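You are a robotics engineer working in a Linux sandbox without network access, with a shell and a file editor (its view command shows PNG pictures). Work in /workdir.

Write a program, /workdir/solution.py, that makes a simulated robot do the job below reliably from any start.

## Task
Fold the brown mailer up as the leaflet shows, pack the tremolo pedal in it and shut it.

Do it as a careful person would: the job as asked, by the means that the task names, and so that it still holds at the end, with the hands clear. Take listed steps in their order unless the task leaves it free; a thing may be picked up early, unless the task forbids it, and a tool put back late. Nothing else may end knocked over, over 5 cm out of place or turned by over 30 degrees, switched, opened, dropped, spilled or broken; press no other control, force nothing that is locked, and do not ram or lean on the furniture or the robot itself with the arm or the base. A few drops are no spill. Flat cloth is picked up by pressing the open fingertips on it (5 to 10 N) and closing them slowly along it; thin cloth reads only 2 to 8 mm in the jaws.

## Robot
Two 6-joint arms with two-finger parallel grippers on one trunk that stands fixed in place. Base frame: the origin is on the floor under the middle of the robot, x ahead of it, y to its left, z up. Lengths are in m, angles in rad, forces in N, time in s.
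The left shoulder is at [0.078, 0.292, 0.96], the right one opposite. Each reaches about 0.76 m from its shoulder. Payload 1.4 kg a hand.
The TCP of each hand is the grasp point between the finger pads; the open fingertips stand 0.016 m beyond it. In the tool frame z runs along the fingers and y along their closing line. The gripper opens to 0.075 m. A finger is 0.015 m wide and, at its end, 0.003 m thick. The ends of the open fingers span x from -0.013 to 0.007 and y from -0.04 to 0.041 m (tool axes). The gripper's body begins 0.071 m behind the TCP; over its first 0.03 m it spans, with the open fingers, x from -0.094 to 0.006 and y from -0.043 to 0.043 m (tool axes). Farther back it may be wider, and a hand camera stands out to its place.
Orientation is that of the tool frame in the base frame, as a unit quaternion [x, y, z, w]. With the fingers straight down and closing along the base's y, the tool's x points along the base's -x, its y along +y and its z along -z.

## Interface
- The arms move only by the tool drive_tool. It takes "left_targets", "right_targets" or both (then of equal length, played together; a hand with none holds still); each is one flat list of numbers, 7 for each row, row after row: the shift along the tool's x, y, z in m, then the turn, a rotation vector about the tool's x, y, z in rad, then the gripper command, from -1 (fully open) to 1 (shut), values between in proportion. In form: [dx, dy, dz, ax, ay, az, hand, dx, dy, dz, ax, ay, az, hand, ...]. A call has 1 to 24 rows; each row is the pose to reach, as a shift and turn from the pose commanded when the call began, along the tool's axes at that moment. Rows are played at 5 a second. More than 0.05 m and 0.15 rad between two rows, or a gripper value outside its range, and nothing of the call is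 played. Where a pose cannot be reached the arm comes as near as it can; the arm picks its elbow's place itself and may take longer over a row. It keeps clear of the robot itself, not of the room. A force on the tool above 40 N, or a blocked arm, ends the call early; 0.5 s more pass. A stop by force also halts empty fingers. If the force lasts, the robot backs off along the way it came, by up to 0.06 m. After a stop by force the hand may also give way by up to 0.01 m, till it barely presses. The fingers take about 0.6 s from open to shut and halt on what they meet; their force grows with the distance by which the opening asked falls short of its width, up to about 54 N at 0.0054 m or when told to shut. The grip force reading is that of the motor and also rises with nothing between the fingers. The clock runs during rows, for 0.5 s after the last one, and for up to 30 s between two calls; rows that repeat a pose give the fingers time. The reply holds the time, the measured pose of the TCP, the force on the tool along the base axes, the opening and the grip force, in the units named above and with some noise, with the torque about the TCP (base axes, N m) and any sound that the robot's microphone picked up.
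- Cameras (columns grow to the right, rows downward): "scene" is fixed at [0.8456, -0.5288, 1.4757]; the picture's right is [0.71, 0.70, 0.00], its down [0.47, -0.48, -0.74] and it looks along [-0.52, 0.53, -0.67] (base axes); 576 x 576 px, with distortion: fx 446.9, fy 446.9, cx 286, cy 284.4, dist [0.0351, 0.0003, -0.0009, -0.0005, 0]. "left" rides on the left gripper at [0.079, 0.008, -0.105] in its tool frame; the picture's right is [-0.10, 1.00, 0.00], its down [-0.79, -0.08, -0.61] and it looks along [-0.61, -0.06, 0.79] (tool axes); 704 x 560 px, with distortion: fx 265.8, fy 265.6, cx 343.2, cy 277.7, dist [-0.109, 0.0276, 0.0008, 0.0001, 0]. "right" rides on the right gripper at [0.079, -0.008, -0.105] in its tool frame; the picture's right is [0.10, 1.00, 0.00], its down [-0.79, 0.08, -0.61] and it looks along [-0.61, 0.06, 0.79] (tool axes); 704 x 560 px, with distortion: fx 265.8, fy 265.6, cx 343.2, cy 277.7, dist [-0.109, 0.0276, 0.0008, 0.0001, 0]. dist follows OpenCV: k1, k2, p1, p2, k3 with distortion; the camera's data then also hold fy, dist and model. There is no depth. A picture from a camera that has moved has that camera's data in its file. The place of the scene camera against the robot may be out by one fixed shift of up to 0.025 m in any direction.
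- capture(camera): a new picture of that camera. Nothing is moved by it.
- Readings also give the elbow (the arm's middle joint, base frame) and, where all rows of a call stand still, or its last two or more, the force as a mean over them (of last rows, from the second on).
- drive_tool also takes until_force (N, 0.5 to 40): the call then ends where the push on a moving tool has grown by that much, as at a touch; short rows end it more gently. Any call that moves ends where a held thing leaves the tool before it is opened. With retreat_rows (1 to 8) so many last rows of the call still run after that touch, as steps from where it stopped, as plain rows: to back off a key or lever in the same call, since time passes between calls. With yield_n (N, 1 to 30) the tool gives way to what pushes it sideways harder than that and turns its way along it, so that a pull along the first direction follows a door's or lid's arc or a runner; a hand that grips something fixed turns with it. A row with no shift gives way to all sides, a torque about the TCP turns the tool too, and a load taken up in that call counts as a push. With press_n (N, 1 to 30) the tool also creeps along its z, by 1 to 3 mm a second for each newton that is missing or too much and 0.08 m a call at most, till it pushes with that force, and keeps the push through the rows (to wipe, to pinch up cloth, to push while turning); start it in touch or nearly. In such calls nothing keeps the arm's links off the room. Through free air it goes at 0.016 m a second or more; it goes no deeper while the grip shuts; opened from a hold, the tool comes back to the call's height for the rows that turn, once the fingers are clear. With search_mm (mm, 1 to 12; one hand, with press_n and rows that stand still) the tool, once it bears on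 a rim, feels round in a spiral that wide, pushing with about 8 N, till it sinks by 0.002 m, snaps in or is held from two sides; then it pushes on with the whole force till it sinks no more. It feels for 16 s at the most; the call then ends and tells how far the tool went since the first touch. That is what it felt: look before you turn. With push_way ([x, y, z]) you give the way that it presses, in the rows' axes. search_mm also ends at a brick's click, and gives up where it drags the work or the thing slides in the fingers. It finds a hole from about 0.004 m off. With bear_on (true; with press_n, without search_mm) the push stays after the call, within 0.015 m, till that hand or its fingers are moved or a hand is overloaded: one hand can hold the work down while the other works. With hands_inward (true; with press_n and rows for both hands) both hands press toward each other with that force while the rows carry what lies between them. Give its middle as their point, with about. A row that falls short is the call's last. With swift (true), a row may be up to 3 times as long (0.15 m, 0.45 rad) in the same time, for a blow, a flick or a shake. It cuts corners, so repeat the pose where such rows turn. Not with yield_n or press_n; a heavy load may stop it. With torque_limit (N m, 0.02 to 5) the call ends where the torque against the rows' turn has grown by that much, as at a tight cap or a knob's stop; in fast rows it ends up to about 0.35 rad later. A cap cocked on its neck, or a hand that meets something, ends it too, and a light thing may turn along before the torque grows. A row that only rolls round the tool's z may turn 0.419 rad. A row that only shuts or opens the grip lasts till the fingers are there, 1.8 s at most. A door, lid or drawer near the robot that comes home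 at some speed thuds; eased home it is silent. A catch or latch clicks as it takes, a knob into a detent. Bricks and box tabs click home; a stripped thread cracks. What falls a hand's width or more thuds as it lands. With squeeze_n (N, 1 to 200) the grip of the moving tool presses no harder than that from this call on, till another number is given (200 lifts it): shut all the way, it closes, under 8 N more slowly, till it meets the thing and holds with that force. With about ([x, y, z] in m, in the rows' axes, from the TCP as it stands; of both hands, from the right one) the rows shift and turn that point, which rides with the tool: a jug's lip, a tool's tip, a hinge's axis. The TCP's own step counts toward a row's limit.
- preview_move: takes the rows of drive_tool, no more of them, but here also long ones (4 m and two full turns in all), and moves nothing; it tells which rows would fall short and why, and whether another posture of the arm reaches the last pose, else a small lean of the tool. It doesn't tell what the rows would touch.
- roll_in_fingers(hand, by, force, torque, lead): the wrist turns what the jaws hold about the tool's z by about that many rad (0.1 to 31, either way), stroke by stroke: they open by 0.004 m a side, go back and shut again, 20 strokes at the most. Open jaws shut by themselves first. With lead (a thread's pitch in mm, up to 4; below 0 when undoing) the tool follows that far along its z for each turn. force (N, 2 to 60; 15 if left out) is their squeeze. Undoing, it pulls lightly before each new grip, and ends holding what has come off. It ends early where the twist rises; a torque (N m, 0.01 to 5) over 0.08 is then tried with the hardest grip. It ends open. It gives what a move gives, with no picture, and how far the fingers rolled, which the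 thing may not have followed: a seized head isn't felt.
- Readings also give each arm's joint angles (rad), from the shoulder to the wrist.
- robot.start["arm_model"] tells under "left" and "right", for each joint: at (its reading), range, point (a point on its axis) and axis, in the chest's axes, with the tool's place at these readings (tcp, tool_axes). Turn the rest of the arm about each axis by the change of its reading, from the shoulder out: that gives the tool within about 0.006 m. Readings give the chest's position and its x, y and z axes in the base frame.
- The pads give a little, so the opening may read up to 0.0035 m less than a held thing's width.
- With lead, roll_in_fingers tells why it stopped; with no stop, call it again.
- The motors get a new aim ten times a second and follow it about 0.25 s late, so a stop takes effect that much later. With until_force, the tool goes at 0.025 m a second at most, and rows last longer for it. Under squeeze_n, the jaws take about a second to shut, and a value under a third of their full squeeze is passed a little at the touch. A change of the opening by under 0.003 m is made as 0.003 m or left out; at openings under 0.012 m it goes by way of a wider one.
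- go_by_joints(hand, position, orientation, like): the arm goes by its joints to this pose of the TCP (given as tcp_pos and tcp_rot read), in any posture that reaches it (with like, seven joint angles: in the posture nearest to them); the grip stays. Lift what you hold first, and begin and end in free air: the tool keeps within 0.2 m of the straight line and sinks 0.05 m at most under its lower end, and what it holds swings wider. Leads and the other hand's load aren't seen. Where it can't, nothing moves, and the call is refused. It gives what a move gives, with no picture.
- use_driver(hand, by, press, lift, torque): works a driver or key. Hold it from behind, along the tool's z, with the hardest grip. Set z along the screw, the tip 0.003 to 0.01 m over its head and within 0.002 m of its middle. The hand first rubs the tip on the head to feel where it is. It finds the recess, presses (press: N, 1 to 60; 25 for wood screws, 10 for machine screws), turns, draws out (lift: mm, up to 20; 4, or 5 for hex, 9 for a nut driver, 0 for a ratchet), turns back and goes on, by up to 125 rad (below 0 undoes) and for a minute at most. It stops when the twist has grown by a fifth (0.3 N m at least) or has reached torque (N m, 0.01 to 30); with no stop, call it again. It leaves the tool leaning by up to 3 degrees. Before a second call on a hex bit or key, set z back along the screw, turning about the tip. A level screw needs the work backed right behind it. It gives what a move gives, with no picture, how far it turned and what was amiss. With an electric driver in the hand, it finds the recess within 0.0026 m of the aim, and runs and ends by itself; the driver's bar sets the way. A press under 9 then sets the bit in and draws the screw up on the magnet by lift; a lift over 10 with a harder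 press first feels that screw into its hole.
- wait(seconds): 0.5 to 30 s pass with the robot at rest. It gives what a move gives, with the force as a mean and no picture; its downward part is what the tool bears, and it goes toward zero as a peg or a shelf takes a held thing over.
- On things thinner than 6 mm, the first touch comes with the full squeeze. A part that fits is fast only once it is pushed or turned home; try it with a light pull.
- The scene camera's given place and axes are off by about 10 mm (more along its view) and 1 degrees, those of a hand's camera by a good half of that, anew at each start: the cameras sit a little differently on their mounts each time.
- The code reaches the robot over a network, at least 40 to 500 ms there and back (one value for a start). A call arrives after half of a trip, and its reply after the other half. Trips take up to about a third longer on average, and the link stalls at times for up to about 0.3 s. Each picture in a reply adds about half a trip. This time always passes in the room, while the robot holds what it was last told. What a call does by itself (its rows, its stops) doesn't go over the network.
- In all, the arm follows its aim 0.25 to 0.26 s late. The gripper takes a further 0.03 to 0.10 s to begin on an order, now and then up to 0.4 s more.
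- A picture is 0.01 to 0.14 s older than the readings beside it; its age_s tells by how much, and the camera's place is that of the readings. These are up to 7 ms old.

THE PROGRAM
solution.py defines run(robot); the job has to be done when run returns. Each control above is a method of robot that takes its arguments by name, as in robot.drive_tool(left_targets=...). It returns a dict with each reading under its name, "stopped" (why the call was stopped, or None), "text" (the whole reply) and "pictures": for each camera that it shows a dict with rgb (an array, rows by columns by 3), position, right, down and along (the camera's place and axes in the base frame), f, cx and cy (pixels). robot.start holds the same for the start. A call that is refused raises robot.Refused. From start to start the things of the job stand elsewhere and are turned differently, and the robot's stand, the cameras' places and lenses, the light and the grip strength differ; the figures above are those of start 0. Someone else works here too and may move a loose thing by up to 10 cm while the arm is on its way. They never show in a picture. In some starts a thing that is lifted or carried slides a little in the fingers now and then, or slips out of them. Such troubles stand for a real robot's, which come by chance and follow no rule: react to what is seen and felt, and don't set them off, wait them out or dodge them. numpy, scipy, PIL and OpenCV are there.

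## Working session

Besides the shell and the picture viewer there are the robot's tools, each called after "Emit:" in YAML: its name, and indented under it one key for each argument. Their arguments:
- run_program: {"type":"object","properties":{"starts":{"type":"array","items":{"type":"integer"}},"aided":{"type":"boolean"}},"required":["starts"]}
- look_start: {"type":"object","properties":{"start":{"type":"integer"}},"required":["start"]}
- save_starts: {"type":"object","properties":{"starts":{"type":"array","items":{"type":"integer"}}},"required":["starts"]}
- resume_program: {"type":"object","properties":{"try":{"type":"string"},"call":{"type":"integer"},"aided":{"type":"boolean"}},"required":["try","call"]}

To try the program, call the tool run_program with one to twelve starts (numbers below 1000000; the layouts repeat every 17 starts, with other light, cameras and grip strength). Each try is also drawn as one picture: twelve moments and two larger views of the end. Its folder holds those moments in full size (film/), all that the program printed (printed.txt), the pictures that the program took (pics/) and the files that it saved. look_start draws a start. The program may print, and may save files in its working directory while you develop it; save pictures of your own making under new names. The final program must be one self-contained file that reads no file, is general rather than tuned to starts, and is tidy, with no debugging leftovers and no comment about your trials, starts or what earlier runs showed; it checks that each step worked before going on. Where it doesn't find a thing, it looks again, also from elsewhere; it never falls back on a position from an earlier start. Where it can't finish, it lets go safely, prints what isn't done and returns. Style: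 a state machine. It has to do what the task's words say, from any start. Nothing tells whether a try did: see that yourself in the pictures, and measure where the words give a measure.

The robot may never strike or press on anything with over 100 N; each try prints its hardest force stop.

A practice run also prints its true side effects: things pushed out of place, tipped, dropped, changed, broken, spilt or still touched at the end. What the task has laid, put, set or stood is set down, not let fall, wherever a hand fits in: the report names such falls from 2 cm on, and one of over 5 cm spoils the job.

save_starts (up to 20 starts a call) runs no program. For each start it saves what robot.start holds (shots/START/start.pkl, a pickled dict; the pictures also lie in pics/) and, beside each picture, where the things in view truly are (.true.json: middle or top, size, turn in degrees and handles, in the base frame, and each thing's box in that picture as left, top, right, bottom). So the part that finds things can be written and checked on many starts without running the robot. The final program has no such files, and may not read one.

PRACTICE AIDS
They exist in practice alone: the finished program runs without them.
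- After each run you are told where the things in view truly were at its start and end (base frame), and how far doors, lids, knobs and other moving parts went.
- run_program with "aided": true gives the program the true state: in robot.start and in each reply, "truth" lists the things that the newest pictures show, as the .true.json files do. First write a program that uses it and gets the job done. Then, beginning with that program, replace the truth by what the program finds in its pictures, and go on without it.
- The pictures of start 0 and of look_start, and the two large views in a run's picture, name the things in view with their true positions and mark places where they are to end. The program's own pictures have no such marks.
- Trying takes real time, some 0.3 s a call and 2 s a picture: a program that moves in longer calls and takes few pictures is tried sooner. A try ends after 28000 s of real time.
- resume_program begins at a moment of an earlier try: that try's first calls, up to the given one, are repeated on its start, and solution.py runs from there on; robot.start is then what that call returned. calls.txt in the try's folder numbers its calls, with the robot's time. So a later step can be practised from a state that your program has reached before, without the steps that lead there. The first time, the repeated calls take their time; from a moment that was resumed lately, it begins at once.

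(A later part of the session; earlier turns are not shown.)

View /workdir/tmp/a.png

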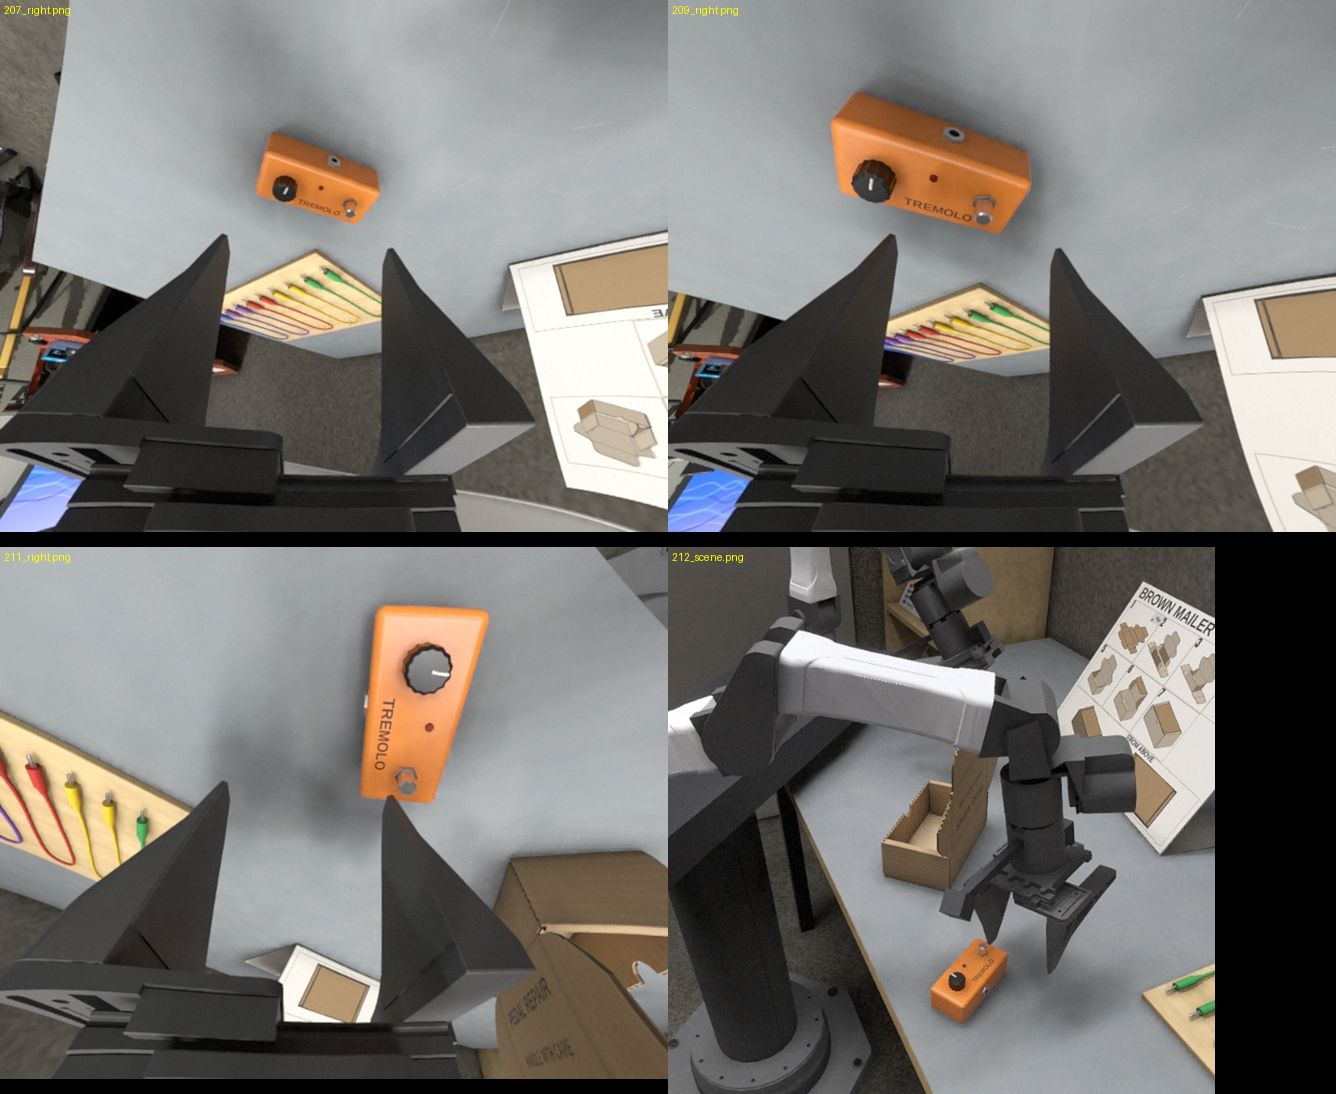

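```bash
cd /workdir; ls; ls dev dev/src; wc -l dev/src/*.py dev/*.py; cat dev/src/a_base.py
```

```text
dev
pics
runs
shots
solution.py
start0
tmp
dev:
__pycache__
body.py
body2.py
clear.py
exp.py
fing.py
fit0.py
fit1.py
fit2.py
fk.sh
geo.py
harness.py
head.py
lib0.py
model.py
mont.py
poses.py
scan.py
src
top.py
top2.py
util.py
v.sh
w.sh

dev/src:
a_base.py
c_job.py
  366 dev/src/a_base.py
  209 dev/src/c_job.py
   18 dev/body.py
   15 dev/body2.py
   92 dev/clear.py
   85 dev/exp.py
   26 dev/fing.py
   50 dev/fit0.py
   44 dev/fit1.py
   37 dev/fit2.py
   36 dev/geo.py
   93 dev/harness.py
   11 dev/head.py
   70 dev/lib0.py
   11 dev/model.py
   15 dev/mont.py
   22 dev/poses.py
   45 dev/scan.py
   15 dev/top.py
   15 dev/top2.py
   31 dev/util.py
 1306 total
import re
from dataclasses import dataclass

import cv2
import numpy as np
from scipy.ndimage import map_coordinates
from scipy.optimize import least_squares
from scipy.spatial.transform import Rotation

LEFT, RIGHT = 1, -1
NAME = {LEFT: "left", RIGHT: "right"}
TABLE_Z = 740.0


class Failed(Exception):
    """The job cannot be finished."""


class Hitch(Exception):
    """A step did not work, and may be tried again."""


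# ---------------------------------------------------------------- poses

def rotation(vector):
    return cv2.Rodrigues(np.asarray(vector, float))[0]


def rotation_vector(R):
    return Rotation.from_matrix(R).as_rotvec()


def rx(degrees):
    return rotation([np.radians(degrees), 0, 0])


def ry(degrees):
    return rotation([0, np.radians(degrees), 0])


def rz(degrees):
    return rotation([0, 0, np.radians(degrees)])


def pose(p=(0, 0, 0), R=np.eye(3)):
    T = np.eye(4)
    T[:3, :3], T[:3, 3] = R, p
    return T


def inverse(T):
    return pose(-T[:3, :3].T @ T[:3, 3], T[:3, :3].T)


def apply(T, points):
    return np.asarray(points, float) @ T[:3, :3].T + T[:3, 3]


def flat_pose(x, y, degrees):
    """A frame that lies on the table."""
    return pose([x, y, TABLE_Z], rz(degrees))


def heading(T):
    return np.degrees(np.arctan2(T[1, 0], T[0, 0]))


def nearest_rotation(R):
    u, _, vt = np.linalg.svd(R)
    return u @ vt


# ---------------------------------------------------------------- the mailer

CARD = 2.7
WALL_U, WALL_END, LID_END, TUCK_END = 46.4, 104.5, 194.0, 246.0
EAR_V, EAR_END, WING_V = 80.0, 123.0, 72.2
OUTER_V, TOP_V, INNER_V, SIDE_END = 83.3, 141.4, 148.0, 204.7
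HEIGHT = WALL_END - WALL_U


@dataclass
class Panel:
    parent: object      # key of the panel that it hangs on
    hinge: tuple        # a point of its crease, in the flat blank
    axis: tuple         # the axis about which it folds
    outline: np.ndarray


def make_panels():
    def whole(half):
        half = np.array(half, float)
        return np.vstack([half, half[::-1] * [1, -1]])

    notch = [(-WALL_END, 10.5), (-100.5, 9.7), (-97.1, 7.4), (-94.8, 4), (-94, 1)]
    tuck = [(TUCK_END, 48), (244.6, 55.5), (240.4, 62), (234.2, 66), (227, 67.5), (LID_END, 67.5)]
    ear = np.array([(50, EAR_V), (50, 120), (53, EAR_END), (86.3, EAR_END), (101.3, 98), (102, EAR_V)])
    wing = np.array([(107, WING_V), (110, 87), (117.6, 100), (130, 112), (145, 121.3), (169.2, 121.3),
                     (187.2, WING_V)])
    outer = np.array([(47.7, OUTER_V), (47.7, TOP_V), (-47.7, TOP_V), (-47.7, OUTER_V)])
    top = np.array([(43.5, TOP_V), (43.5, INNER_V), (-43.5, INNER_V), (-43.5, TOP_V)])
    inner = np.array([(43.5, INNER_V), (41, SIDE_END), (9, SIDE_END), (9, 207), (-9, 207), (-9, SIDE_END),
                      (-41, SIDE_END), (-43.5, INNER_V)])
    panels = {
        "base": Panel(None, (0, 0), (0, 0), whole([(WALL_U, OUTER_V), (-WALL_U, OUTER_V)])),
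        "front": Panel("base", (-WALL_U, 0), (0, 1), whole([(-WALL_U, EAR_V), (-WALL_END, EAR_V)] + notch)),
        "back": Panel("base", (WALL_U, 0), (0, -1), whole([(WALL_END, EAR_V), (WALL_U, EAR_V)])),
        "lid": Panel("back", (WALL_END, 0), (0, -1), whole([(LID_END, WING_V), (WALL_END, WING_V)])),
        "tuck": Panel("lid", (LID_END, 0), (0, -1), whole(tuck)),
    }
    for s in (LEFT, RIGHT):
        panels["front ear", s] = Panel("front", (0, s * EAR_V), (s, 0), ear * [-1, s])
        panels["back ear", s] = Panel("back", (0, s * EAR_V), (s, 0), ear * [1, s])
        panels["wing", s] = Panel("lid", (0, s * WING_V), (s, 0), wing * [1, s])
        panels["outer", s] = Panel("base", (0, s * OUTER_V), (s, 0), outer * [1, s])
        panels["top", s] = Panel(("outer", s), (0, s * TOP_V), (s, 0), top * [1, s])
        panels["inner", s] = Panel(("top", s), (0, s * INNER_V), (s, 0), inner * [1, s])
    return panels


PANELS = make_panels()


def panel_poses(angles):
    """For each panel, the motion that takes it from the flat blank to where these crease angles put it."""
    poses = {"base": np.eye(4)}
    for key, panel in PANELS.items():
        if panel.parent:
            R = rotation(np.radians(angles.get(key, 0.0)) * np.array([*panel.axis, 0]))
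            hinge = np.array([*panel.hinge, CARD / 2])
            poses[key] = poses[panel.parent] @ pose(hinge - R @ hinge, R)
    return poses


# ---------------------------------------------------------------- the arms

TIP = pose([1, 0, 16])      # midway between the fingertips, in the tool frame
OPEN = 75.0
COMPLIANCE = 1e-3 / np.array([240, 300, 250, 15, 13.5, 10])      # of the joints, rad per N mm
LINK_MASS = (1.47, 0.98, 0.47, 0.4, 0.7)
MOVING_JOINTS = [0, 1, 3, 4, 5, 6]


@dataclass
class Row:
    commanded: np.ndarray   # the pose that the arm is told
    goal: np.ndarray        # the pose that the fingertips are to take by it
    width: float
    force: np.ndarray       # what they are to exert
    contact: np.ndarray     # and where, in their own frame


class Arm:
    """Kinematics of one arm, with the corrections that take its readings to where it truly is."""

    def __init__(self, start, side):
        self.name = NAME[side]
        model = start["arm_model"][self.name]
        chest = pose(np.array(start["chest position"]) * 1000, nearest_rotation(np.array(start["chest axes"]).T))
        self.home = np.array(model["at"])[MOVING_JOINTS]
        self.limits = np.array(model["range"])[MOVING_JOINTS]
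        self.points = apply(chest, np.array(model["point"])[MOVING_JOINTS] * 1000)
        axes = np.array(model["axis"])[MOVING_JOINTS] @ chest[:3, :3].T
        self.axes = axes / np.linalg.norm(axes, axis=1)[:, None]
        self.tool = chest @ pose(np.array(model["tcp"]) * 1000, nearest_rotation(np.array(model["tool_axes"]).T))
        self.offset, self.sag = np.zeros(6), np.zeros(6)
        self.stand = np.eye(4)
        self.read(start)
        self.stay(OPEN)

    def read(self, reply):
        self.reading = pose(np.array(reply[self.name + "_tcp_pos"]) * 1000,
                            Rotation.from_quat(reply[self.name + "_tcp_rot"]).as_matrix())
        self.q = self.solve(self.reading, np.array(reply[self.name + "_joint angles"])[MOVING_JOINTS])[0]
        self.felt = np.array(reply[self.name + "_wrist_force"])
        self.opening = reply[self.name + "_width"] * 1000

    def stay(self, width=None):
        """Take the measured pose as the commanded one."""
        self.commanded = self.reading
        self.row = Row(self.reading, self.tip(), self.row.width if width is None else width, np.zeros(3), np.zeros(3))

    def chain(self, q):
        T, points, axes = np.eye(4), [], []
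        for point, axis, angle in zip(self.points, self.axes, q - self.home):
            points.append(apply(T, point))
            axes.append(T[:3, :3] @ axis)
            R = rotation(axis * angle)
            T = T @ pose(point - R @ point, R)
        return T @ self.tool, np.array(points), np.array(axes)

    def solve(self, target, q):
        """Joint angles near q for a pose of the tool, and the miss in mm that remains."""
        q = np.array(q, float)
        for _ in range(40):
            T, points, axes = self.chain(q)
            miss = np.r_[target[:3, 3] - T[:3, 3], 200 * rotation_vector(target[:3, :3] @ T[:3, :3].T)]
            if np.abs(miss).max() < 0.01:
                break
            J = np.vstack([np.cross(axes, T[:3, 3] - points).T, 200 * axes.T])
            step = np.linalg.solve(J.T @ J + 10 * np.eye(6), J.T @ miss)
            q += step * min(1, 0.4 / np.abs(step).max())
        return q, np.linalg.norm(miss)

    def weight_torques(self, q):
        T, points, axes = self.chain(q)
        centres = [*((points[1:4] + points[2:5]) / 2), points[5], apply(T, [-40, 0, -110])]
        torques = np.zeros(6)
        for link, (centre, mass) in enumerate(zip(centres, LINK_MASS), 2):
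            torques[:link] += np.sum(np.cross(centre - points[:link], [0, 0, -9.81e-3 * mass]) * axes[:link], 1)
        return torques

    def true_tool(self, q):
        return self.stand @ self.chain(q + self.offset + self.sag * self.weight_torques(q))[0]

    def tip(self):
        return self.true_tool(self.q) @ TIP

    def joints_for(self, tip, q, force=np.zeros(3), contact=np.zeros(3)):
        """The joint angles to ask for so that the fingertips are at tip and push with force at contact."""
        q, miss = self.solve(inverse(self.stand) @ tip @ inverse(TIP), q)
        T, points, axes = self.chain(q)
        strain = COMPLIANCE * (np.cross(axes, apply(T @ TIP, contact) - points) @ force)
        return q - self.offset - self.sag * self.weight_torques(q) + strain, miss

    def room(self, q):
        """How far the tightest joint is from its end, in degrees."""
        return np.degrees(np.minimum(q - self.limits[:, 0], self.limits[:, 1] - q).min())


def tilt(out=0, back=0, yaw=0, turn=0):
    """A hand's orientation: fingers down, turned by yaw, leant toward +u (back), then toward -v (out), turned again."""
    return rz(turn) @ rx(out) @ ry(back) @ rz(yaw) @ np.diag([-1.0, 1, -1])


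@dataclass
class Way:
    """A waypoint in the mailer's frame. What is left out stays as it is."""
    p: object = None        # where the working point of the fingers goes
    R: object = None
    width: float = None
    force: object = None    # what the fingers are to exert there
    finger: int = 0         # the working point is on the tip of this finger (along the tool's y), 0: between them
    x: float = 0.0          # and this far along the tip


class Body:
    """Moves the hands in the mailer's frame. Moves are written for its right side and mirrored for the left."""

    def __init__(self, robot):
        self.robot = robot
        self.arms = {side: Arm(robot.start, side) for side in (LEFT, RIGHT)}
        self.box = np.eye(4)
        self.side = RIGHT
        self.clicked = False

    @property
    def work(self):
        return self.arms[self.side]

    @property
    def hold(self):
        return self.arms[-self.side]

    def mirrored(self, T):
        flip = np.diag([1.0, -self.side, 1, 1])
        return flip @ T @ flip

    def to_world(self, T):
        return self.box @ self.mirrored(T)

    def to_box(self, T):
        return self.mirrored(inverse(self.box) @ T)

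    def box_vector(self, vector):
        return self.box[:3, :3].T @ vector * [1, -self.side, 1]

    def where(self, arm, finger=0, x=0.0):
        return apply(self.to_box(arm.tip()), [x, finger * arm.row.width / 2, 0])

    def call(self, name, **arguments):
        reply = getattr(self.robot, name)(**arguments)
        for arm in self.arms.values():
            if arm.name + "_tcp_pos" in reply:
                arm.read(reply)
        return reply

    def plan(self, arm, ways, step, turn):
        """The rows that take an arm through the waypoints."""
        rows, q, last = [], arm.q, arm.row
        mirror = np.array([1, -self.side, 1])
        for way in ways:
            T, force = self.to_box(last.goal), self.box_vector(last.force)
            R, width, push = (new if new is not None else old for new, old in
                              ((way.R, T[:3, :3]), (way.width, last.width), (way.force, force)))
            start = apply(T, [way.x, way.finger * last.width / 2, 0])
            shift = np.zeros(3) if way.p is None else np.array(way.p, float) - start
            spin = rotation_vector(T[:3, :3].T @ R)
            contact = last.contact if way.p is None else np.array([way.x, way.finger * width / 2, 0]) * mirror
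            count = int(np.ceil(max(np.linalg.norm(shift) / step, np.degrees(np.linalg.norm(spin)) / turn,
                                    np.linalg.norm(push - force) / 3,
                                    np.linalg.norm(contact - last.contact) * np.linalg.norm(force) / 250,
                                    abs(width - last.width) / (8 if way.finger else 25), 0.5)))
            for t in np.arange(1, count + 1) / count:
                opening = last.width + t * (width - last.width)
                R_t = T[:3, :3] @ rotation(t * spin)
                goal = self.to_world(pose(start + t * shift - R_t @ [way.x, way.finger * opening / 2, 0], R_t))
                row = Row(None, goal, opening, self.box[:3, :3] @ ((force + t * (push - force)) * mirror),
                          last.contact + t * (contact - last.contact))
                q, _ = arm.joints_for(goal, q, row.force, row.contact)
                row.commanded = arm.chain(q)[0]
                rows.append(row)
            last = rows[-1]
        return rows

    def move(self, work=(), hold=(), step=25.0, turn=7.0, settle=0, **options):
        """Play waypoints for either hand or both."""
        plans = {arm: self.plan(arm, ways, step, turn) if ways else [arm.row]
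                 for arm, ways in ((self.work, work), (self.hold, hold))}
        steps = [{arm: rows[min(k, len(rows) - 1)] for arm, rows in plans.items()}
                 for k in range(max(map(len, plans.values())) + settle)]
        while steps:
            targets, done = self.targets(steps)
            reply = self.call("drive_tool", **options,
                              **{arm.name + "_targets": numbers(arm, rows) for arm, rows in targets.items()})
            self.clicked |= "click" in reply["text"]
            if reply["stopped"] and "left the tool" in reply["text"]:
                steps = steps[done[int(re.search(r"in row (\d+)", reply["text"])[1]) - 1] - 1:]
                for arm in plans:
                    arm.commanded = arm.reading
            elif reply["stopped"]:
                for arm in plans:
                    arm.stay()
                raise Hitch("a move was stopped: " + reply["stopped"])
            else:
                for arm in plans:
                    arm.row = steps[done[-1] - 1][arm]
                    arm.commanded = arm.row.commanded
                steps = steps[done[-1]:]
                if "out of reach" in reply["text"]:
                    raise Hitch("a pose was out of reach")

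    def targets(self, steps):
        """As many of the steps as fit into one call, cut into short enough rows; and the step that each row is of."""
        last = {arm: arm.commanded for arm in steps[0]}
        rows, done = {arm: [] for arm in last}, []
        for number, step in enumerate(steps, 1):
            changes = {arm: inverse(last[arm]) @ row.commanded for arm, row in step.items()}
            count = 1 + int(max(max(np.linalg.norm(T[:3, 3]) / 45, np.linalg.norm(rotation_vector(T[:3, :3])) / 0.14)
                                for T in changes.values()))
            if len(done) + count > 24:
                break
            for arm, T in changes.items():
                rows[arm] += [(last[arm] @ pose(t * T[:3, 3], rotation(t * rotation_vector(T[:3, :3]))), step[arm].width)
                              for t in np.arange(1, count + 1) / count]
                last[arm] = step[arm].commanded
            done += [number] * count
        return {arm: rows[arm] for arm in rows if any(step[arm] is not arm.row for step in steps)
                or arm.commanded is not arm.row.commanded}, done


def numbers(arm, rows):
    """Poses and openings in the form that drive_tool takes."""
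    changes = [(inverse(arm.commanded) @ T, width) for T, width in rows]
    return [float(n) for T, width in changes
            for n in (*T[:3, 3] / 1000, *rotation_vector(T[:3, :3]), 1 - 2 * width / OPEN)]
```

```bash
cd /workdir; cat dev/src/c_job.py
```

```text
def on_wall(end, angle, v, radius=45.0, off=3.0):
    """A point beside the outer face of the front (end -1) or the back (end 1) wall."""
    a = np.radians(angle)
    return np.array([end * (WALL_U + radius * np.cos(a) + off * np.sin(a)), v,
                     CARD / 2 + radius * np.sin(a) - off * np.cos(a)])


def square_to_wall(end, angle, push, along=0.0):
    """A force that folds that wall, with a part toward its crease."""
    a = np.radians(angle)
    return [-end * (push * np.sin(a) + along * np.cos(a)), 0, push * np.cos(a) - along * np.sin(a)]


def slant(R):
    """The way up and back along the fingers, for each mm of height."""
    return np.r_[R[:2, 2] / max(-R[2, 2], 0.95) * -1, 1]


class Job(Body):
    def __init__(self, robot):
        super().__init__(robot)
        self.angles = {}
        self.target = flat_pose(385, 52, 8)

    def ready(self):
        self.move(work=[Way([0, -170, 110], tilt(10), 60)], hold=[Way([0, 170, 110], tilt(-10), 60)])

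    def press(self, u, v, R, width, force=20):
        self.move(hold=[Way([u, v, 0] + min(80, self.where(self.hold)[2]) * slant(R), R, width), Way([u, v, CARD + 3]),
                        Way(force=[0, 0, -force])], step=15)

    def let_go(self, height=80):
        T = self.to_box(self.hold.row.goal)
        self.move(hold=[Way(force=[0, 0, 0]), Way(T[:3, 3] + height * slant(T[:3, :3]))])

    def get_under(self, place, direction=0, flipped=False, lift=8, push=5.5):
        """Lift a flat flap by friction on its edge, and roll the fingertip's other corner under it."""
        sign = -1 if flipped else 1
        frame = rz(direction) @ np.diag([sign, 1, 1])

        def corner(inward, z, R=None, force=None):
            return Way(np.r_[place, 0] + frame @ [0, inward, z], R if R is None else frame @ R @ np.diag([1, sign, 1]),
                       40, force and frame @ force, finger=-sign, x=-6)

        self.move([corner(-6, 30, tilt(8, 2, turn=8)), corner(-6, 6)])
        self.move([corner(-6, -6)], step=5, settle=1)
        table = self.where(self.work, -sign, -6)[2] + 0.6
        z = table + lift
        self.move([corner(0, table, force=[0, 2, -6]), *[corner(0, table, force=[0, push, -6])] * 2,
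                   corner(0, table, force=[0, push, 0]), corner(0.5, z, force=[0, push, 1]),
                   corner(1, z, tilt(10, -26, turn=8)), corner(1, z, tilt(28, -26), [0, push - 1, 1]),
                   corner(1, z, tilt(48, -25, turn=-3), [0, push - 2, 1])], step=4, turn=6)
        return table

    def lift_wing(self):
        self.side = LEFT
        self.press(85, 10, tilt(-52, 0, 180, 35), 0, 28)
        table = self.get_under([137.5, -116.6], -32)

        def under(angle, force):
            a = np.radians(angle)
            return Way([142, -WING_V - 30 * np.cos(a), 2 + 30 * np.sin(a)], force=force, finger=-1)

        self.move([Way([141, -104, table + 8], tilt(52, -22, turn=-15), force=[0, 2, 0], finger=-1),
                   under(35, [0, 2, 2]), under(58, [0, 2, 1]), Way(), Way(), under(25, [0, 0, 0]),
                   Way([138, -135, 14], finger=-1)], step=6)
        self.let_go(40)

    def raise_back(self):
        self.side = LEFT
        self.press(-20, 42, tilt(-52, 0, 180, 35), 0, 28)

        def under(angle, push=2.8, R=None, v=-56, radius=84, along=0):
            return Way(on_wall(1, angle, v, radius, 5), R, None, square_to_wall(1, angle, push, along))

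        self.move([Way([126, -128, 7], tilt(54, -8, turn=-42), 0), Way([134, -100, 6]), Way([133, -84, 6], tilt(56, -8, turn=-30), force=[0, 0, 1.5]),
                   under(12, 2.5, tilt(62, -5, turn=-18), -78), under(24, 2.8, tilt(70, 0, turn=-8), -70), under(36, 2.8, tilt(68, 4), -60)], step=8)
        self.move([under(48, R=tilt(60, 8)), under(60, R=tilt(54, 12)), under(75), under(90),
                   under(105, R=tilt(54, 5)), under(120, 3.4, tilt(54, -5), radius=72), under(136, 3.8, tilt(54, -12), radius=68, along=2.5)], step=10)
        self.move(hold=[Way([-20, 46, 6], force=[0, 0, 0]), Way([-36, 84, 8]), Way([-36, 84, 3], force=[0, 0, -12])], step=15)
        self.move([under(144, 8, radius=68, along=3), under(153, 12, radius=68, along=4)], step=8)
        self.call("wait", seconds=8)
        self.move([under(135, 2, radius=70), under(115, 1, tilt(54, 5)), under(90, 0, tilt(54, 15)), under(74, 0), Way([85, -150, 100], tilt(45, 0, turn=-20)), Way([10, -190, 130], tilt(10))])
        self.move(hold=[Way(force=[0, 0, 0]), Way([-30, 110, 60]), Way([0, 170, 110], tilt(-10))])

    def lift_front(self):
        """Tip the blank back by its lid, pinch the front wall as it rises, and fold it up against the table."""
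        self.side = RIGHT
        back = self.angles["back"]

        def on_lid(angle):
            return Way(on_wall(1, angle, 15, 180, -4))

        def pinch(angle, shift=0, width=None, force=None, radius=42, spin=40):
            return Way(on_wall(-1, angle, -42, radius, 0) + [shift, 0, 0], ry(angle - 90) @ tilt(spin, 0, 90), width, force)

        self.move(work=[Way([-60, -150, 110], tilt(30, 0, 90)), pinch(50, -9, 36, radius=85)],
                  hold=[Way([-10, 110, 180], tilt(-20, -15, -90), 0), on_lid(back + 12)])
        self.move(hold=[on_lid(back - 21)], step=8, settle=1)
        self.move([pinch(45, -9), pinch(45, -9, 12), Way()], step=8)
        self.move(hold=[on_lid(back + 12), Way([-10, 130, 180])], step=12)
        self.move([pinch(45, -9, 0), Way(), pinch(48, -9, force=[0, 0, -7])], step=8)
        self.move([pinch(angle) for angle in (60, 75, 90, 103)], step=8)
        self.move([pinch(85), pinch(62, force=[0, 0, -1])], step=8)
        self.box = self.target @ pose([-12, 0, 0])
        self.move([pinch(60), pinch(58, force=[0, 0, 0]), pinch(58, width=36), pinch(58, radius=85)], step=8, turn=3)

    def raise_front(self):
        self.side = RIGHT
        self.move(hold=[Way([0, 70, 100], tilt(-19, -18, -90))])
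        self.press(28, 38, tilt(-19, -18, -90), 0, 24)

        def under(angle, push=4.8, R=None, radius=49, along=0):
            return Way(on_wall(-1, angle, -37, radius, 4), R, None, square_to_wall(-1, angle, push, along))

        self.move([Way([-102, -45, 65], tilt(50, 0, 130, -56), 0), under(30, 0)], [Way(R=tilt(-19, -6, -90))], step=10)
        self.move([under(45, 0, tilt(54, 0, 140, -58)), under(60, 3), under(75, R=tilt(60, 0, 145, -54)), under(90),
                   under(105, R=tilt(60, 0, 155, -44)), under(120), under(128, along=2)], step=7)
        self.move(hold=[Way(force=[0, 0, -12])])
        self.move([under(144, 6, tilt(60, 0, 160, -38), along=3), under(153, 10, along=4)], step=4)
        self.call("wait", seconds=8)
        self.move([under(135, 2), under(115, 1), under(90, 0), under(72, 0), Way([-85, -60, 80])])
        self.move(hold=[Way(R=tilt(-15, -17, -90))])
        self.let_go()

    def hold_front(self):
        """Pinch the front wall, which sets it upright, and press the box down by it."""
        R, p = tilt(-41, 0, -90), np.array([-WALL_U, 34, 35])
        self.move(hold=[Way(p + 75 * slant(R), R, 44), Way(p)], step=12)
        self.move(hold=[Way(width=0), Way(), Way(), Way(force=[0, 0, -22])])

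    def drag_box(self, target):
        """Slide the box by its pinched front wall."""
        held = self.to_box(self.hold.row.goal)
        self.move(hold=[Way(force=[0, 0, -2])])
        self.box = target
        self.move(hold=[Way(held[:3, 3], held[:3, :3])], step=10, turn=3)

    def release_front(self):
        self.move(hold=[Way(force=[0, 0, 0]), Way(width=30), Way()])
        self.let_go(60)
        self.move(hold=[Way([-30, 160, 110])])

    def flatten_wing(self):
        """Push the wing that served to lift the lid back out of the hand's way."""
        self.move([Way([-5, -150, 110], tilt(55, 0, 0, -14), 0), Way([-5, -106, 110]), Way([40, -108, 110]), Way([66, -100, 110]), Way(), Way(),
                   Way([30, -112, 110]), Way([0, -160, 100])], step=12)

    def fold_ear(self, end):
        def round_crease(angle, R=None, radius=30, z=18):
            a = np.radians(angle)
            return Way([end * (WALL_U + 1 - radius * np.sin(a)), -EAR_V - radius * np.cos(a), z], R)

        behind = end * (WALL_U + 28 + 36 / np.tan(np.radians(self.angles["back" if end > 0 else "front"])))
        if end > 0:
            first, last = tilt(55, -6, 0, -8), tilt(58, -8, 0, -18)
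            self.move([Way([0, -160, 70], first, 0), Way([behind - 8, -140, 30])])
        else:
            first, last = tilt(38, -22, 90), tilt(38, -4, 90)
            self.move([Way([0, -150, 80], first, 0), Way([behind, -140, 60])])
        self.move([Way([behind, -108, 20]), round_crease(-25), round_crease(5), round_crease(30), round_crease(50, first, 32),
                   round_crease(75, last, 33), round_crease(100, radius=33)], step=8, settle=1)
        self.move([round_crease(70), round_crease(40, None, 50, 30), Way([0, -150, 60])])

    def set_ears(self):
        """Spread both ears nearly flat against their walls, so that they spring back to a right angle."""
        self.move([Way([0, -140, 40], tilt(38, 0, 90), 44), Way([0, -118, 14]), Way([0, -90, 14]), Way([0, -75, 14], width=50),
                   Way([0, -62, 13], width=60), Way([0, -56, 12], width=68), Way([0, -54, 12], width=75)], step=8, settle=12)
        self.move([Way([0, -62, 14], width=50), Way([0, -85, 14], width=40), Way([0, -120, 20]), Way([0, -150, 60])], step=10)

    def raise_side(self):
        """Pinch the inner wall and break all three creases of the side by it."""
        table = self.get_under([-12, -SIDE_END])

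        def on_inner(outer, inner, back=-28, **rest):
            a, b = np.radians([outer, inner])
            reach = OUTER_V + HEIGHT * np.cos(a) + 38 * np.cos(b)
            return Way([-12, -reach, CARD / 2 + HEIGHT * np.sin(a) + 38 * np.sin(b)], tilt(min(60, 90 - inner), back), **rest)

        self.move([Way([-12, 16 - SIDE_END, table + 9], force=[0, 1, 0], finger=-1, x=-6)], step=4)
        self.move([on_inner(3, 25, -25, force=[0, 0, 0], finger=-1), Way(width=0, finger=-1), Way(), Way(), Way()], step=8)
        self.move([on_inner(2, 30, -25, force=[0, 7, 0]), on_inner(2, 45), on_inner(2, 65), on_inner(2, 78)], step=8)
        self.move([on_inner(0, inner, force=[0, -6, -8]) for inner in (82, 100, 113)], step=8)
        self.move([on_inner(outer, inner, force=[0, 0, 0]) for outer, inner in ((15, 108), (35, 105), (60, 105))], step=8)
        self.move([on_inner(33, 90), Way(width=30), Way([-12, -140, 115]), Way([-12, -185, 110], tilt(20, -28))])

    def roll_side(self):
        def inner(v, z, lean, width):
            return Way([-3, v, z], tilt(lean, -32), width, finger=1)

        self.move([Way([-3, -185, 40], tilt(55, -32), 0), Way([-3, -150, 14]), Way([-3, -125, 15]), Way([-3, -100, 28]), Way([-3, -85, 32], force=[0, 2, 0]),
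                   Way(), Way([-3, -150, 35], force=[0, 0, 0])], step=12)
        self.move([inner(-150, 78, 62, 58), inner(-110, 78, 62, 58), inner(-88, 78, 62, 58), inner(-66, 74, 56, 52),
                   inner(-52, 67, 44, 49), inner(-44, 58, 33, 49), inner(-41, 45, 15, 46), inner(-44, 30, 3, 41), inner(-51, 20, 0, 34)], step=9)
        self.move([inner(-60, 14, 0, 25), inner(-68, 14, 0, 17), Way([-3, -80.3, 16], width=8), Way(), Way(), Way()], step=8)
        self.clicked = False
        for z, push in ((13, 10), (10, 18), (8, 24), (6, 28)):
            done = self.clicked
            self.move([Way([-3, -80.3, z], force=[0, 0, -push])], settle=1)
            if done:
                break
        self.move([Way(force=[0, 0, -2])])
        self.move([Way(width=26, force=[0, 0, 0]), Way([-20, -80, 75]), Way([-20, -130, 110])])

    def square_back(self):
        behind = WALL_U + 20 + 152 / np.tan(np.radians(self.angles["back"] - 5))
        self.move([Way([20, -180, 150], tilt(55, 0, 0, -14), 0), Way([behind, -135, 155]), Way([behind, -52, 152])])
        self.move([Way([90, -52, 160]), Way([42, -52, 165]), Way(), Way()], step=10)
        self.move([Way([75, -54, 168]), Way([75, -135, 170]), Way([0, -215, 110], tilt(45, -20))], step=15)
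```

```bash
cd /workdir; cat dev/harness.py dev/head.py dev/w.sh dev/fk.sh dev/v.sh; cat solution.py
```

```text
"development harness: truth instead of perception, checkpoints, logs"
import sys,glob,pickle,os,types,json
sys.path.insert(0,'/workdir/dev')
import numpy as np
def load():
    m=types.ModuleType('sol'); sys.modules['sol']=m
    src='\n\n'.join(open(f).read() for f in sorted(glob.glob('/workdir/dev/src/*.py')))
    open('/workdir/tmp/sol_all.py','w').write(src)
    exec(compile(src,'/workdir/tmp/sol_all.py','exec'),m.__dict__); return m
S=load()
KEY={'front wall':'front','back wall':'back','lid':'lid','tuck flap':'tuck'}; SH={'front':'F','back':'B','lid':'L','tuck':'T'}
for s,n in ((1,'left'),(-1,'right')):
    for a,k,c in (('front ear','front ear','fe'),('back ear','back ear','be'),('outer wall','outer','o'),('wall top','top','t'),('inner wall','inner','i'),('lid wing','wing','w')):
        KEY[n+' '+a]=(k,s); SH[k,s]=n[0]+c
class Dev(S.Job):
    def setup(s,robot):
        s.log=open('log.txt','w'); s.texts=open('texts.txt','w'); s.trace=[]; s.verbose=True
    def absorb(s,r):
        if not r.get('truth'): return
        s.seen=set()
        for t in r['truth']:
            if t['name']=='brown mailer': s.tbox=S.flat_pose(t['centre'][0]*1000,t['centre'][1]*1000,t['yaw']+90); s.ttilt=(t['tilt'],t['centre'][2]*1000-741)
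            elif t['name']=='tremolo pedal': s.tpedal=t
            elif t['name'][13:] in KEY: s.tang[KEY[t['name'][13:]]]=t['now']; s.seen.add(KEY[t['name'][13:]])
    def call(s,name,**a):
        r=super().call(name,**a); s.ncall+=1; s.absorb(r); s.grasp={n:r.get(n+'_grasp_force',0) for n in ('left','right')}; s.time=r.get('time',s.time)
        odd=[l for l in r['text'].split('\n') if any(w in l for w in ('sound','heard','short','stopped','click'))]
        print(s.ncall,r['text'],file=s.texts)
        if odd: s.say('   !!',' | '.join(odd)[:260])
        return r
    def say(s,*a): print(*a,file=s.log); s.log.flush()
    def plan(s,arm,ways,step,turn):
        rows=super().plan(arm,ways,step,turn); s.last[arm.name]=(ways[-1],rows); return rows
    fine=0
    def move(s,work=(),hold=(),**k):
        if s.fine==1 and work and not hold and len(work)>1:
            for w in work: ok=s.move1([w],**k)
            return ok
        return s.move1(work,hold,**k)
    def move1(s,work=(),hold=(),**k):
        s.last={}; a0=dict(s.tang); ok=super().move(work,hold,**k)
        f=sys._getframe(2); o='%d %s:'%(s.ncall,f.f_code.co_name[:10])
        for arm in (s.work,s.hold):
            if arm.name in s.last:
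                if s.grasp[arm.name]>2 and arm.opening>1: o+=' g%.0f'%s.grasp[arm.name]
                w=s.last[arm.name][0]; o+=' %s%s F%s w%.0f'%(arm.name[0].upper(),np.round(s.where(arm,w.finger,w.x)).astype(int).tolist(),np.round(s.box_vector(arm.felt)).astype(int).tolist(),arm.opening)
        D=S.inverse(s.box)@s.tbox; e=np.round([D[0,3],D[1,3],S.heading(D),*s.ttilt]).astype(int)
        if np.abs(e).max()>1: o+=' box%s'%e.tolist()
        o+=' '+' '.join('%s%d'%(SH[k],round(v)) for k,v in s.tang.items() if abs(v-s.shown.get(k,0))>(0.9 if s.fine else 2.5))
        s.shown.update({k:v for k,v in s.tang.items() if abs(v-s.shown.get(k,0))>(0.9 if s.fine else 2.5)})
        s.trace.append(dict(call=s.ncall,tag=f.f_code.co_name,rows={n:[(r.commanded,r.width,r.goal) for r in v[1]] for n,v in s.last.items()},now={a.name:(a.q,a.row.width,a.tip()) for a in s.arms.values()},box=s.tbox,a0=a0,a1=dict(s.tang)))
        if s.verbose: s.say(o.replace(', ',','))
        return ok
    def snap(s,*cams):
        for c in cams: s.call('capture',camera=c)
    def checkpoint(s,name):
        s.call('wait',seconds=0.5)
        s.say('== %s call %d t=%.0f'%(name,s.ncall,s.time),' '.join('%s%d'%(SH[k],round(v)) for k,v in s.tang.items() if abs(v)>2))
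        d={k:v for k,v in s.__dict__.items() if k not in('robot','log','trace','texts')}
        pickle.dump(d,open('/workdir/tmp/ck/%s.pkl'%ckname(s.lastreply()),'wb'))
    def lastreply(s): return dict(time=s.time,left_tcp_pos=s.arms[1].reading[:3,3]/1000)
    def finish(s):
        pickle.dump((s.arms,s.trace),open('trace.pkl','wb'))
def ckname(r): return '%.1f_%d_%d'%(r['time'],round(r['left_tcp_pos'][0]*1e4),round(r['left_tcp_pos'][1]*1e4))
def nearest_ck(r):
    want=np.array([float(x) for x in ckname(r).split('_')]); best=None
    for f in sorted(glob.glob('/workdir/tmp/ck/*.pkl'),key=os.path.getmtime,reverse=True):
        d=np.abs(np.array([float(x) for x in os.path.basename(f)[:-4].split('_')])-want)@[20,1,1]
        if best is None or d<best[0]-1e-6: best=(d,f)
    if best[0]>6: print('checkpoint far',best,want)
    return best[1]
class Aided(Dev):
    def locate(s,*a,**k): s.box=s.tbox.copy(); s.angles={**dict(back=79,front=60),**{k:v for k,v in s.tang.items() if not(isinstance(s.robot,object) and type(s.robot).__name__=='Fake')}}
def make(robot,cls=Aided,cal='004_start15'):
    if robot.start['time']>0:
        j=cls.__new__(cls); j.__dict__.update(pickle.load(open(nearest_ck(robot.start),'rb'))); j.robot=robot
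    else:
        j=cls(robot); j.ncall=0; j.tang={}; j.shown={}; j.time=0; j.absorb(robot.start)
        if cal:
            C=pickle.load(open('/workdir/tmp/cal.pkl','rb'))
            for a in j.arms.values():
                x=C[cal,a.name][0]; a.offset=x[:6]; a.sag=x[15:21]; a.stand=S.pose([x[12]*1000,x[13]*1000,0],S.rotation([0,0,x[14]])); a.stay()
            j.locate()
    j.setup(robot); return j
def play(robot,steps,**k):
    j=make(robot,**k)
    try:
        for st in steps:
            name,*args=st if isinstance(st,tuple) else (st,)
            if callable(name): name(j); continue
            getattr(j,name)(*args); j.checkpoint(name+str([a for a in args if np.isscalar(a)] or ''))
    finally: j.finish()
    return j
import sys; sys.path.insert(0,'/workdir/dev')
from harness import *
Way=S.Way; tilt=S.tilt; on_wall=S.on_wall; square_to_wall=S.square_to_wall
def fine(j): j.fine=1
def mid(j): j.fine=2
def coarse(j): j.fine=0
def pic(j): j.snap('scene')
def ck(j): j.checkpoint('ck')
def left(j): j.side=1
def right(j): j.side=-1
def ang(j): j.say('      ',' '.join('%s%.1f'%(SH[k],j.tang[k]) for k in (('outer',j.side),('top',j.side),('inner',j.side),'front','back')))
#!/bin/bash
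# w.sh : write solution.py from stdin with the dev header
(echo "import sys; sys.path.insert(0,'/workdir/dev')"; echo "from head import *"; cat) > /workdir/solution.py
#!/bin/bash
cd /workdir; python3 dev/clear.py
#!/bin/bash
# v.sh [n pics] [scale] [cols]: log, clearances and montage of the newest run
R=$(ls -d /workdir/runs/*/ | tail -1); N=${1:-2}; S=${2:-0.8}; C=${3:-2}
cat $R/log.txt 2>/dev/null; cd /workdir/dev
[ -n "$CL" ] && python3 clear.py $R
[ $N -gt 0 ] && [ -d $R/pics ] && python3 -c "
from mont import *
f=sorted(glob.glob('$R/pics/*.png'),key=lambda s:int(s.split('/')[-1].split('_')[0]))[-$N:]
mont(f,scale=$S,cols=$C,gamma=0.8)"; true
import sys; sys.path.insert(0,'/workdir/dev')
from head import *
def look(j):
    j.side=-1; c=j.tpedal['centre']; box=j.box; j.box=S.flat_pose(c[0]*1000,c[1]*1000,0)
    j.move([Way([-40,0,110],tilt(0,-20),75)]); j.snap('right')
    j.move([Way([-20,0,55],tilt(0,-20),75)]); j.snap('right')
    j.move([Way([0,-30,60],tilt(0,-10,70),75)]); j.snap('right','scene')
    j.move([Way([0,-30,110])]); j.box=box
def away(j): j.move([Way([-20,-190,120])])
def run(robot):
    play(robot,[away,'release_front','locate',look,ck])
```

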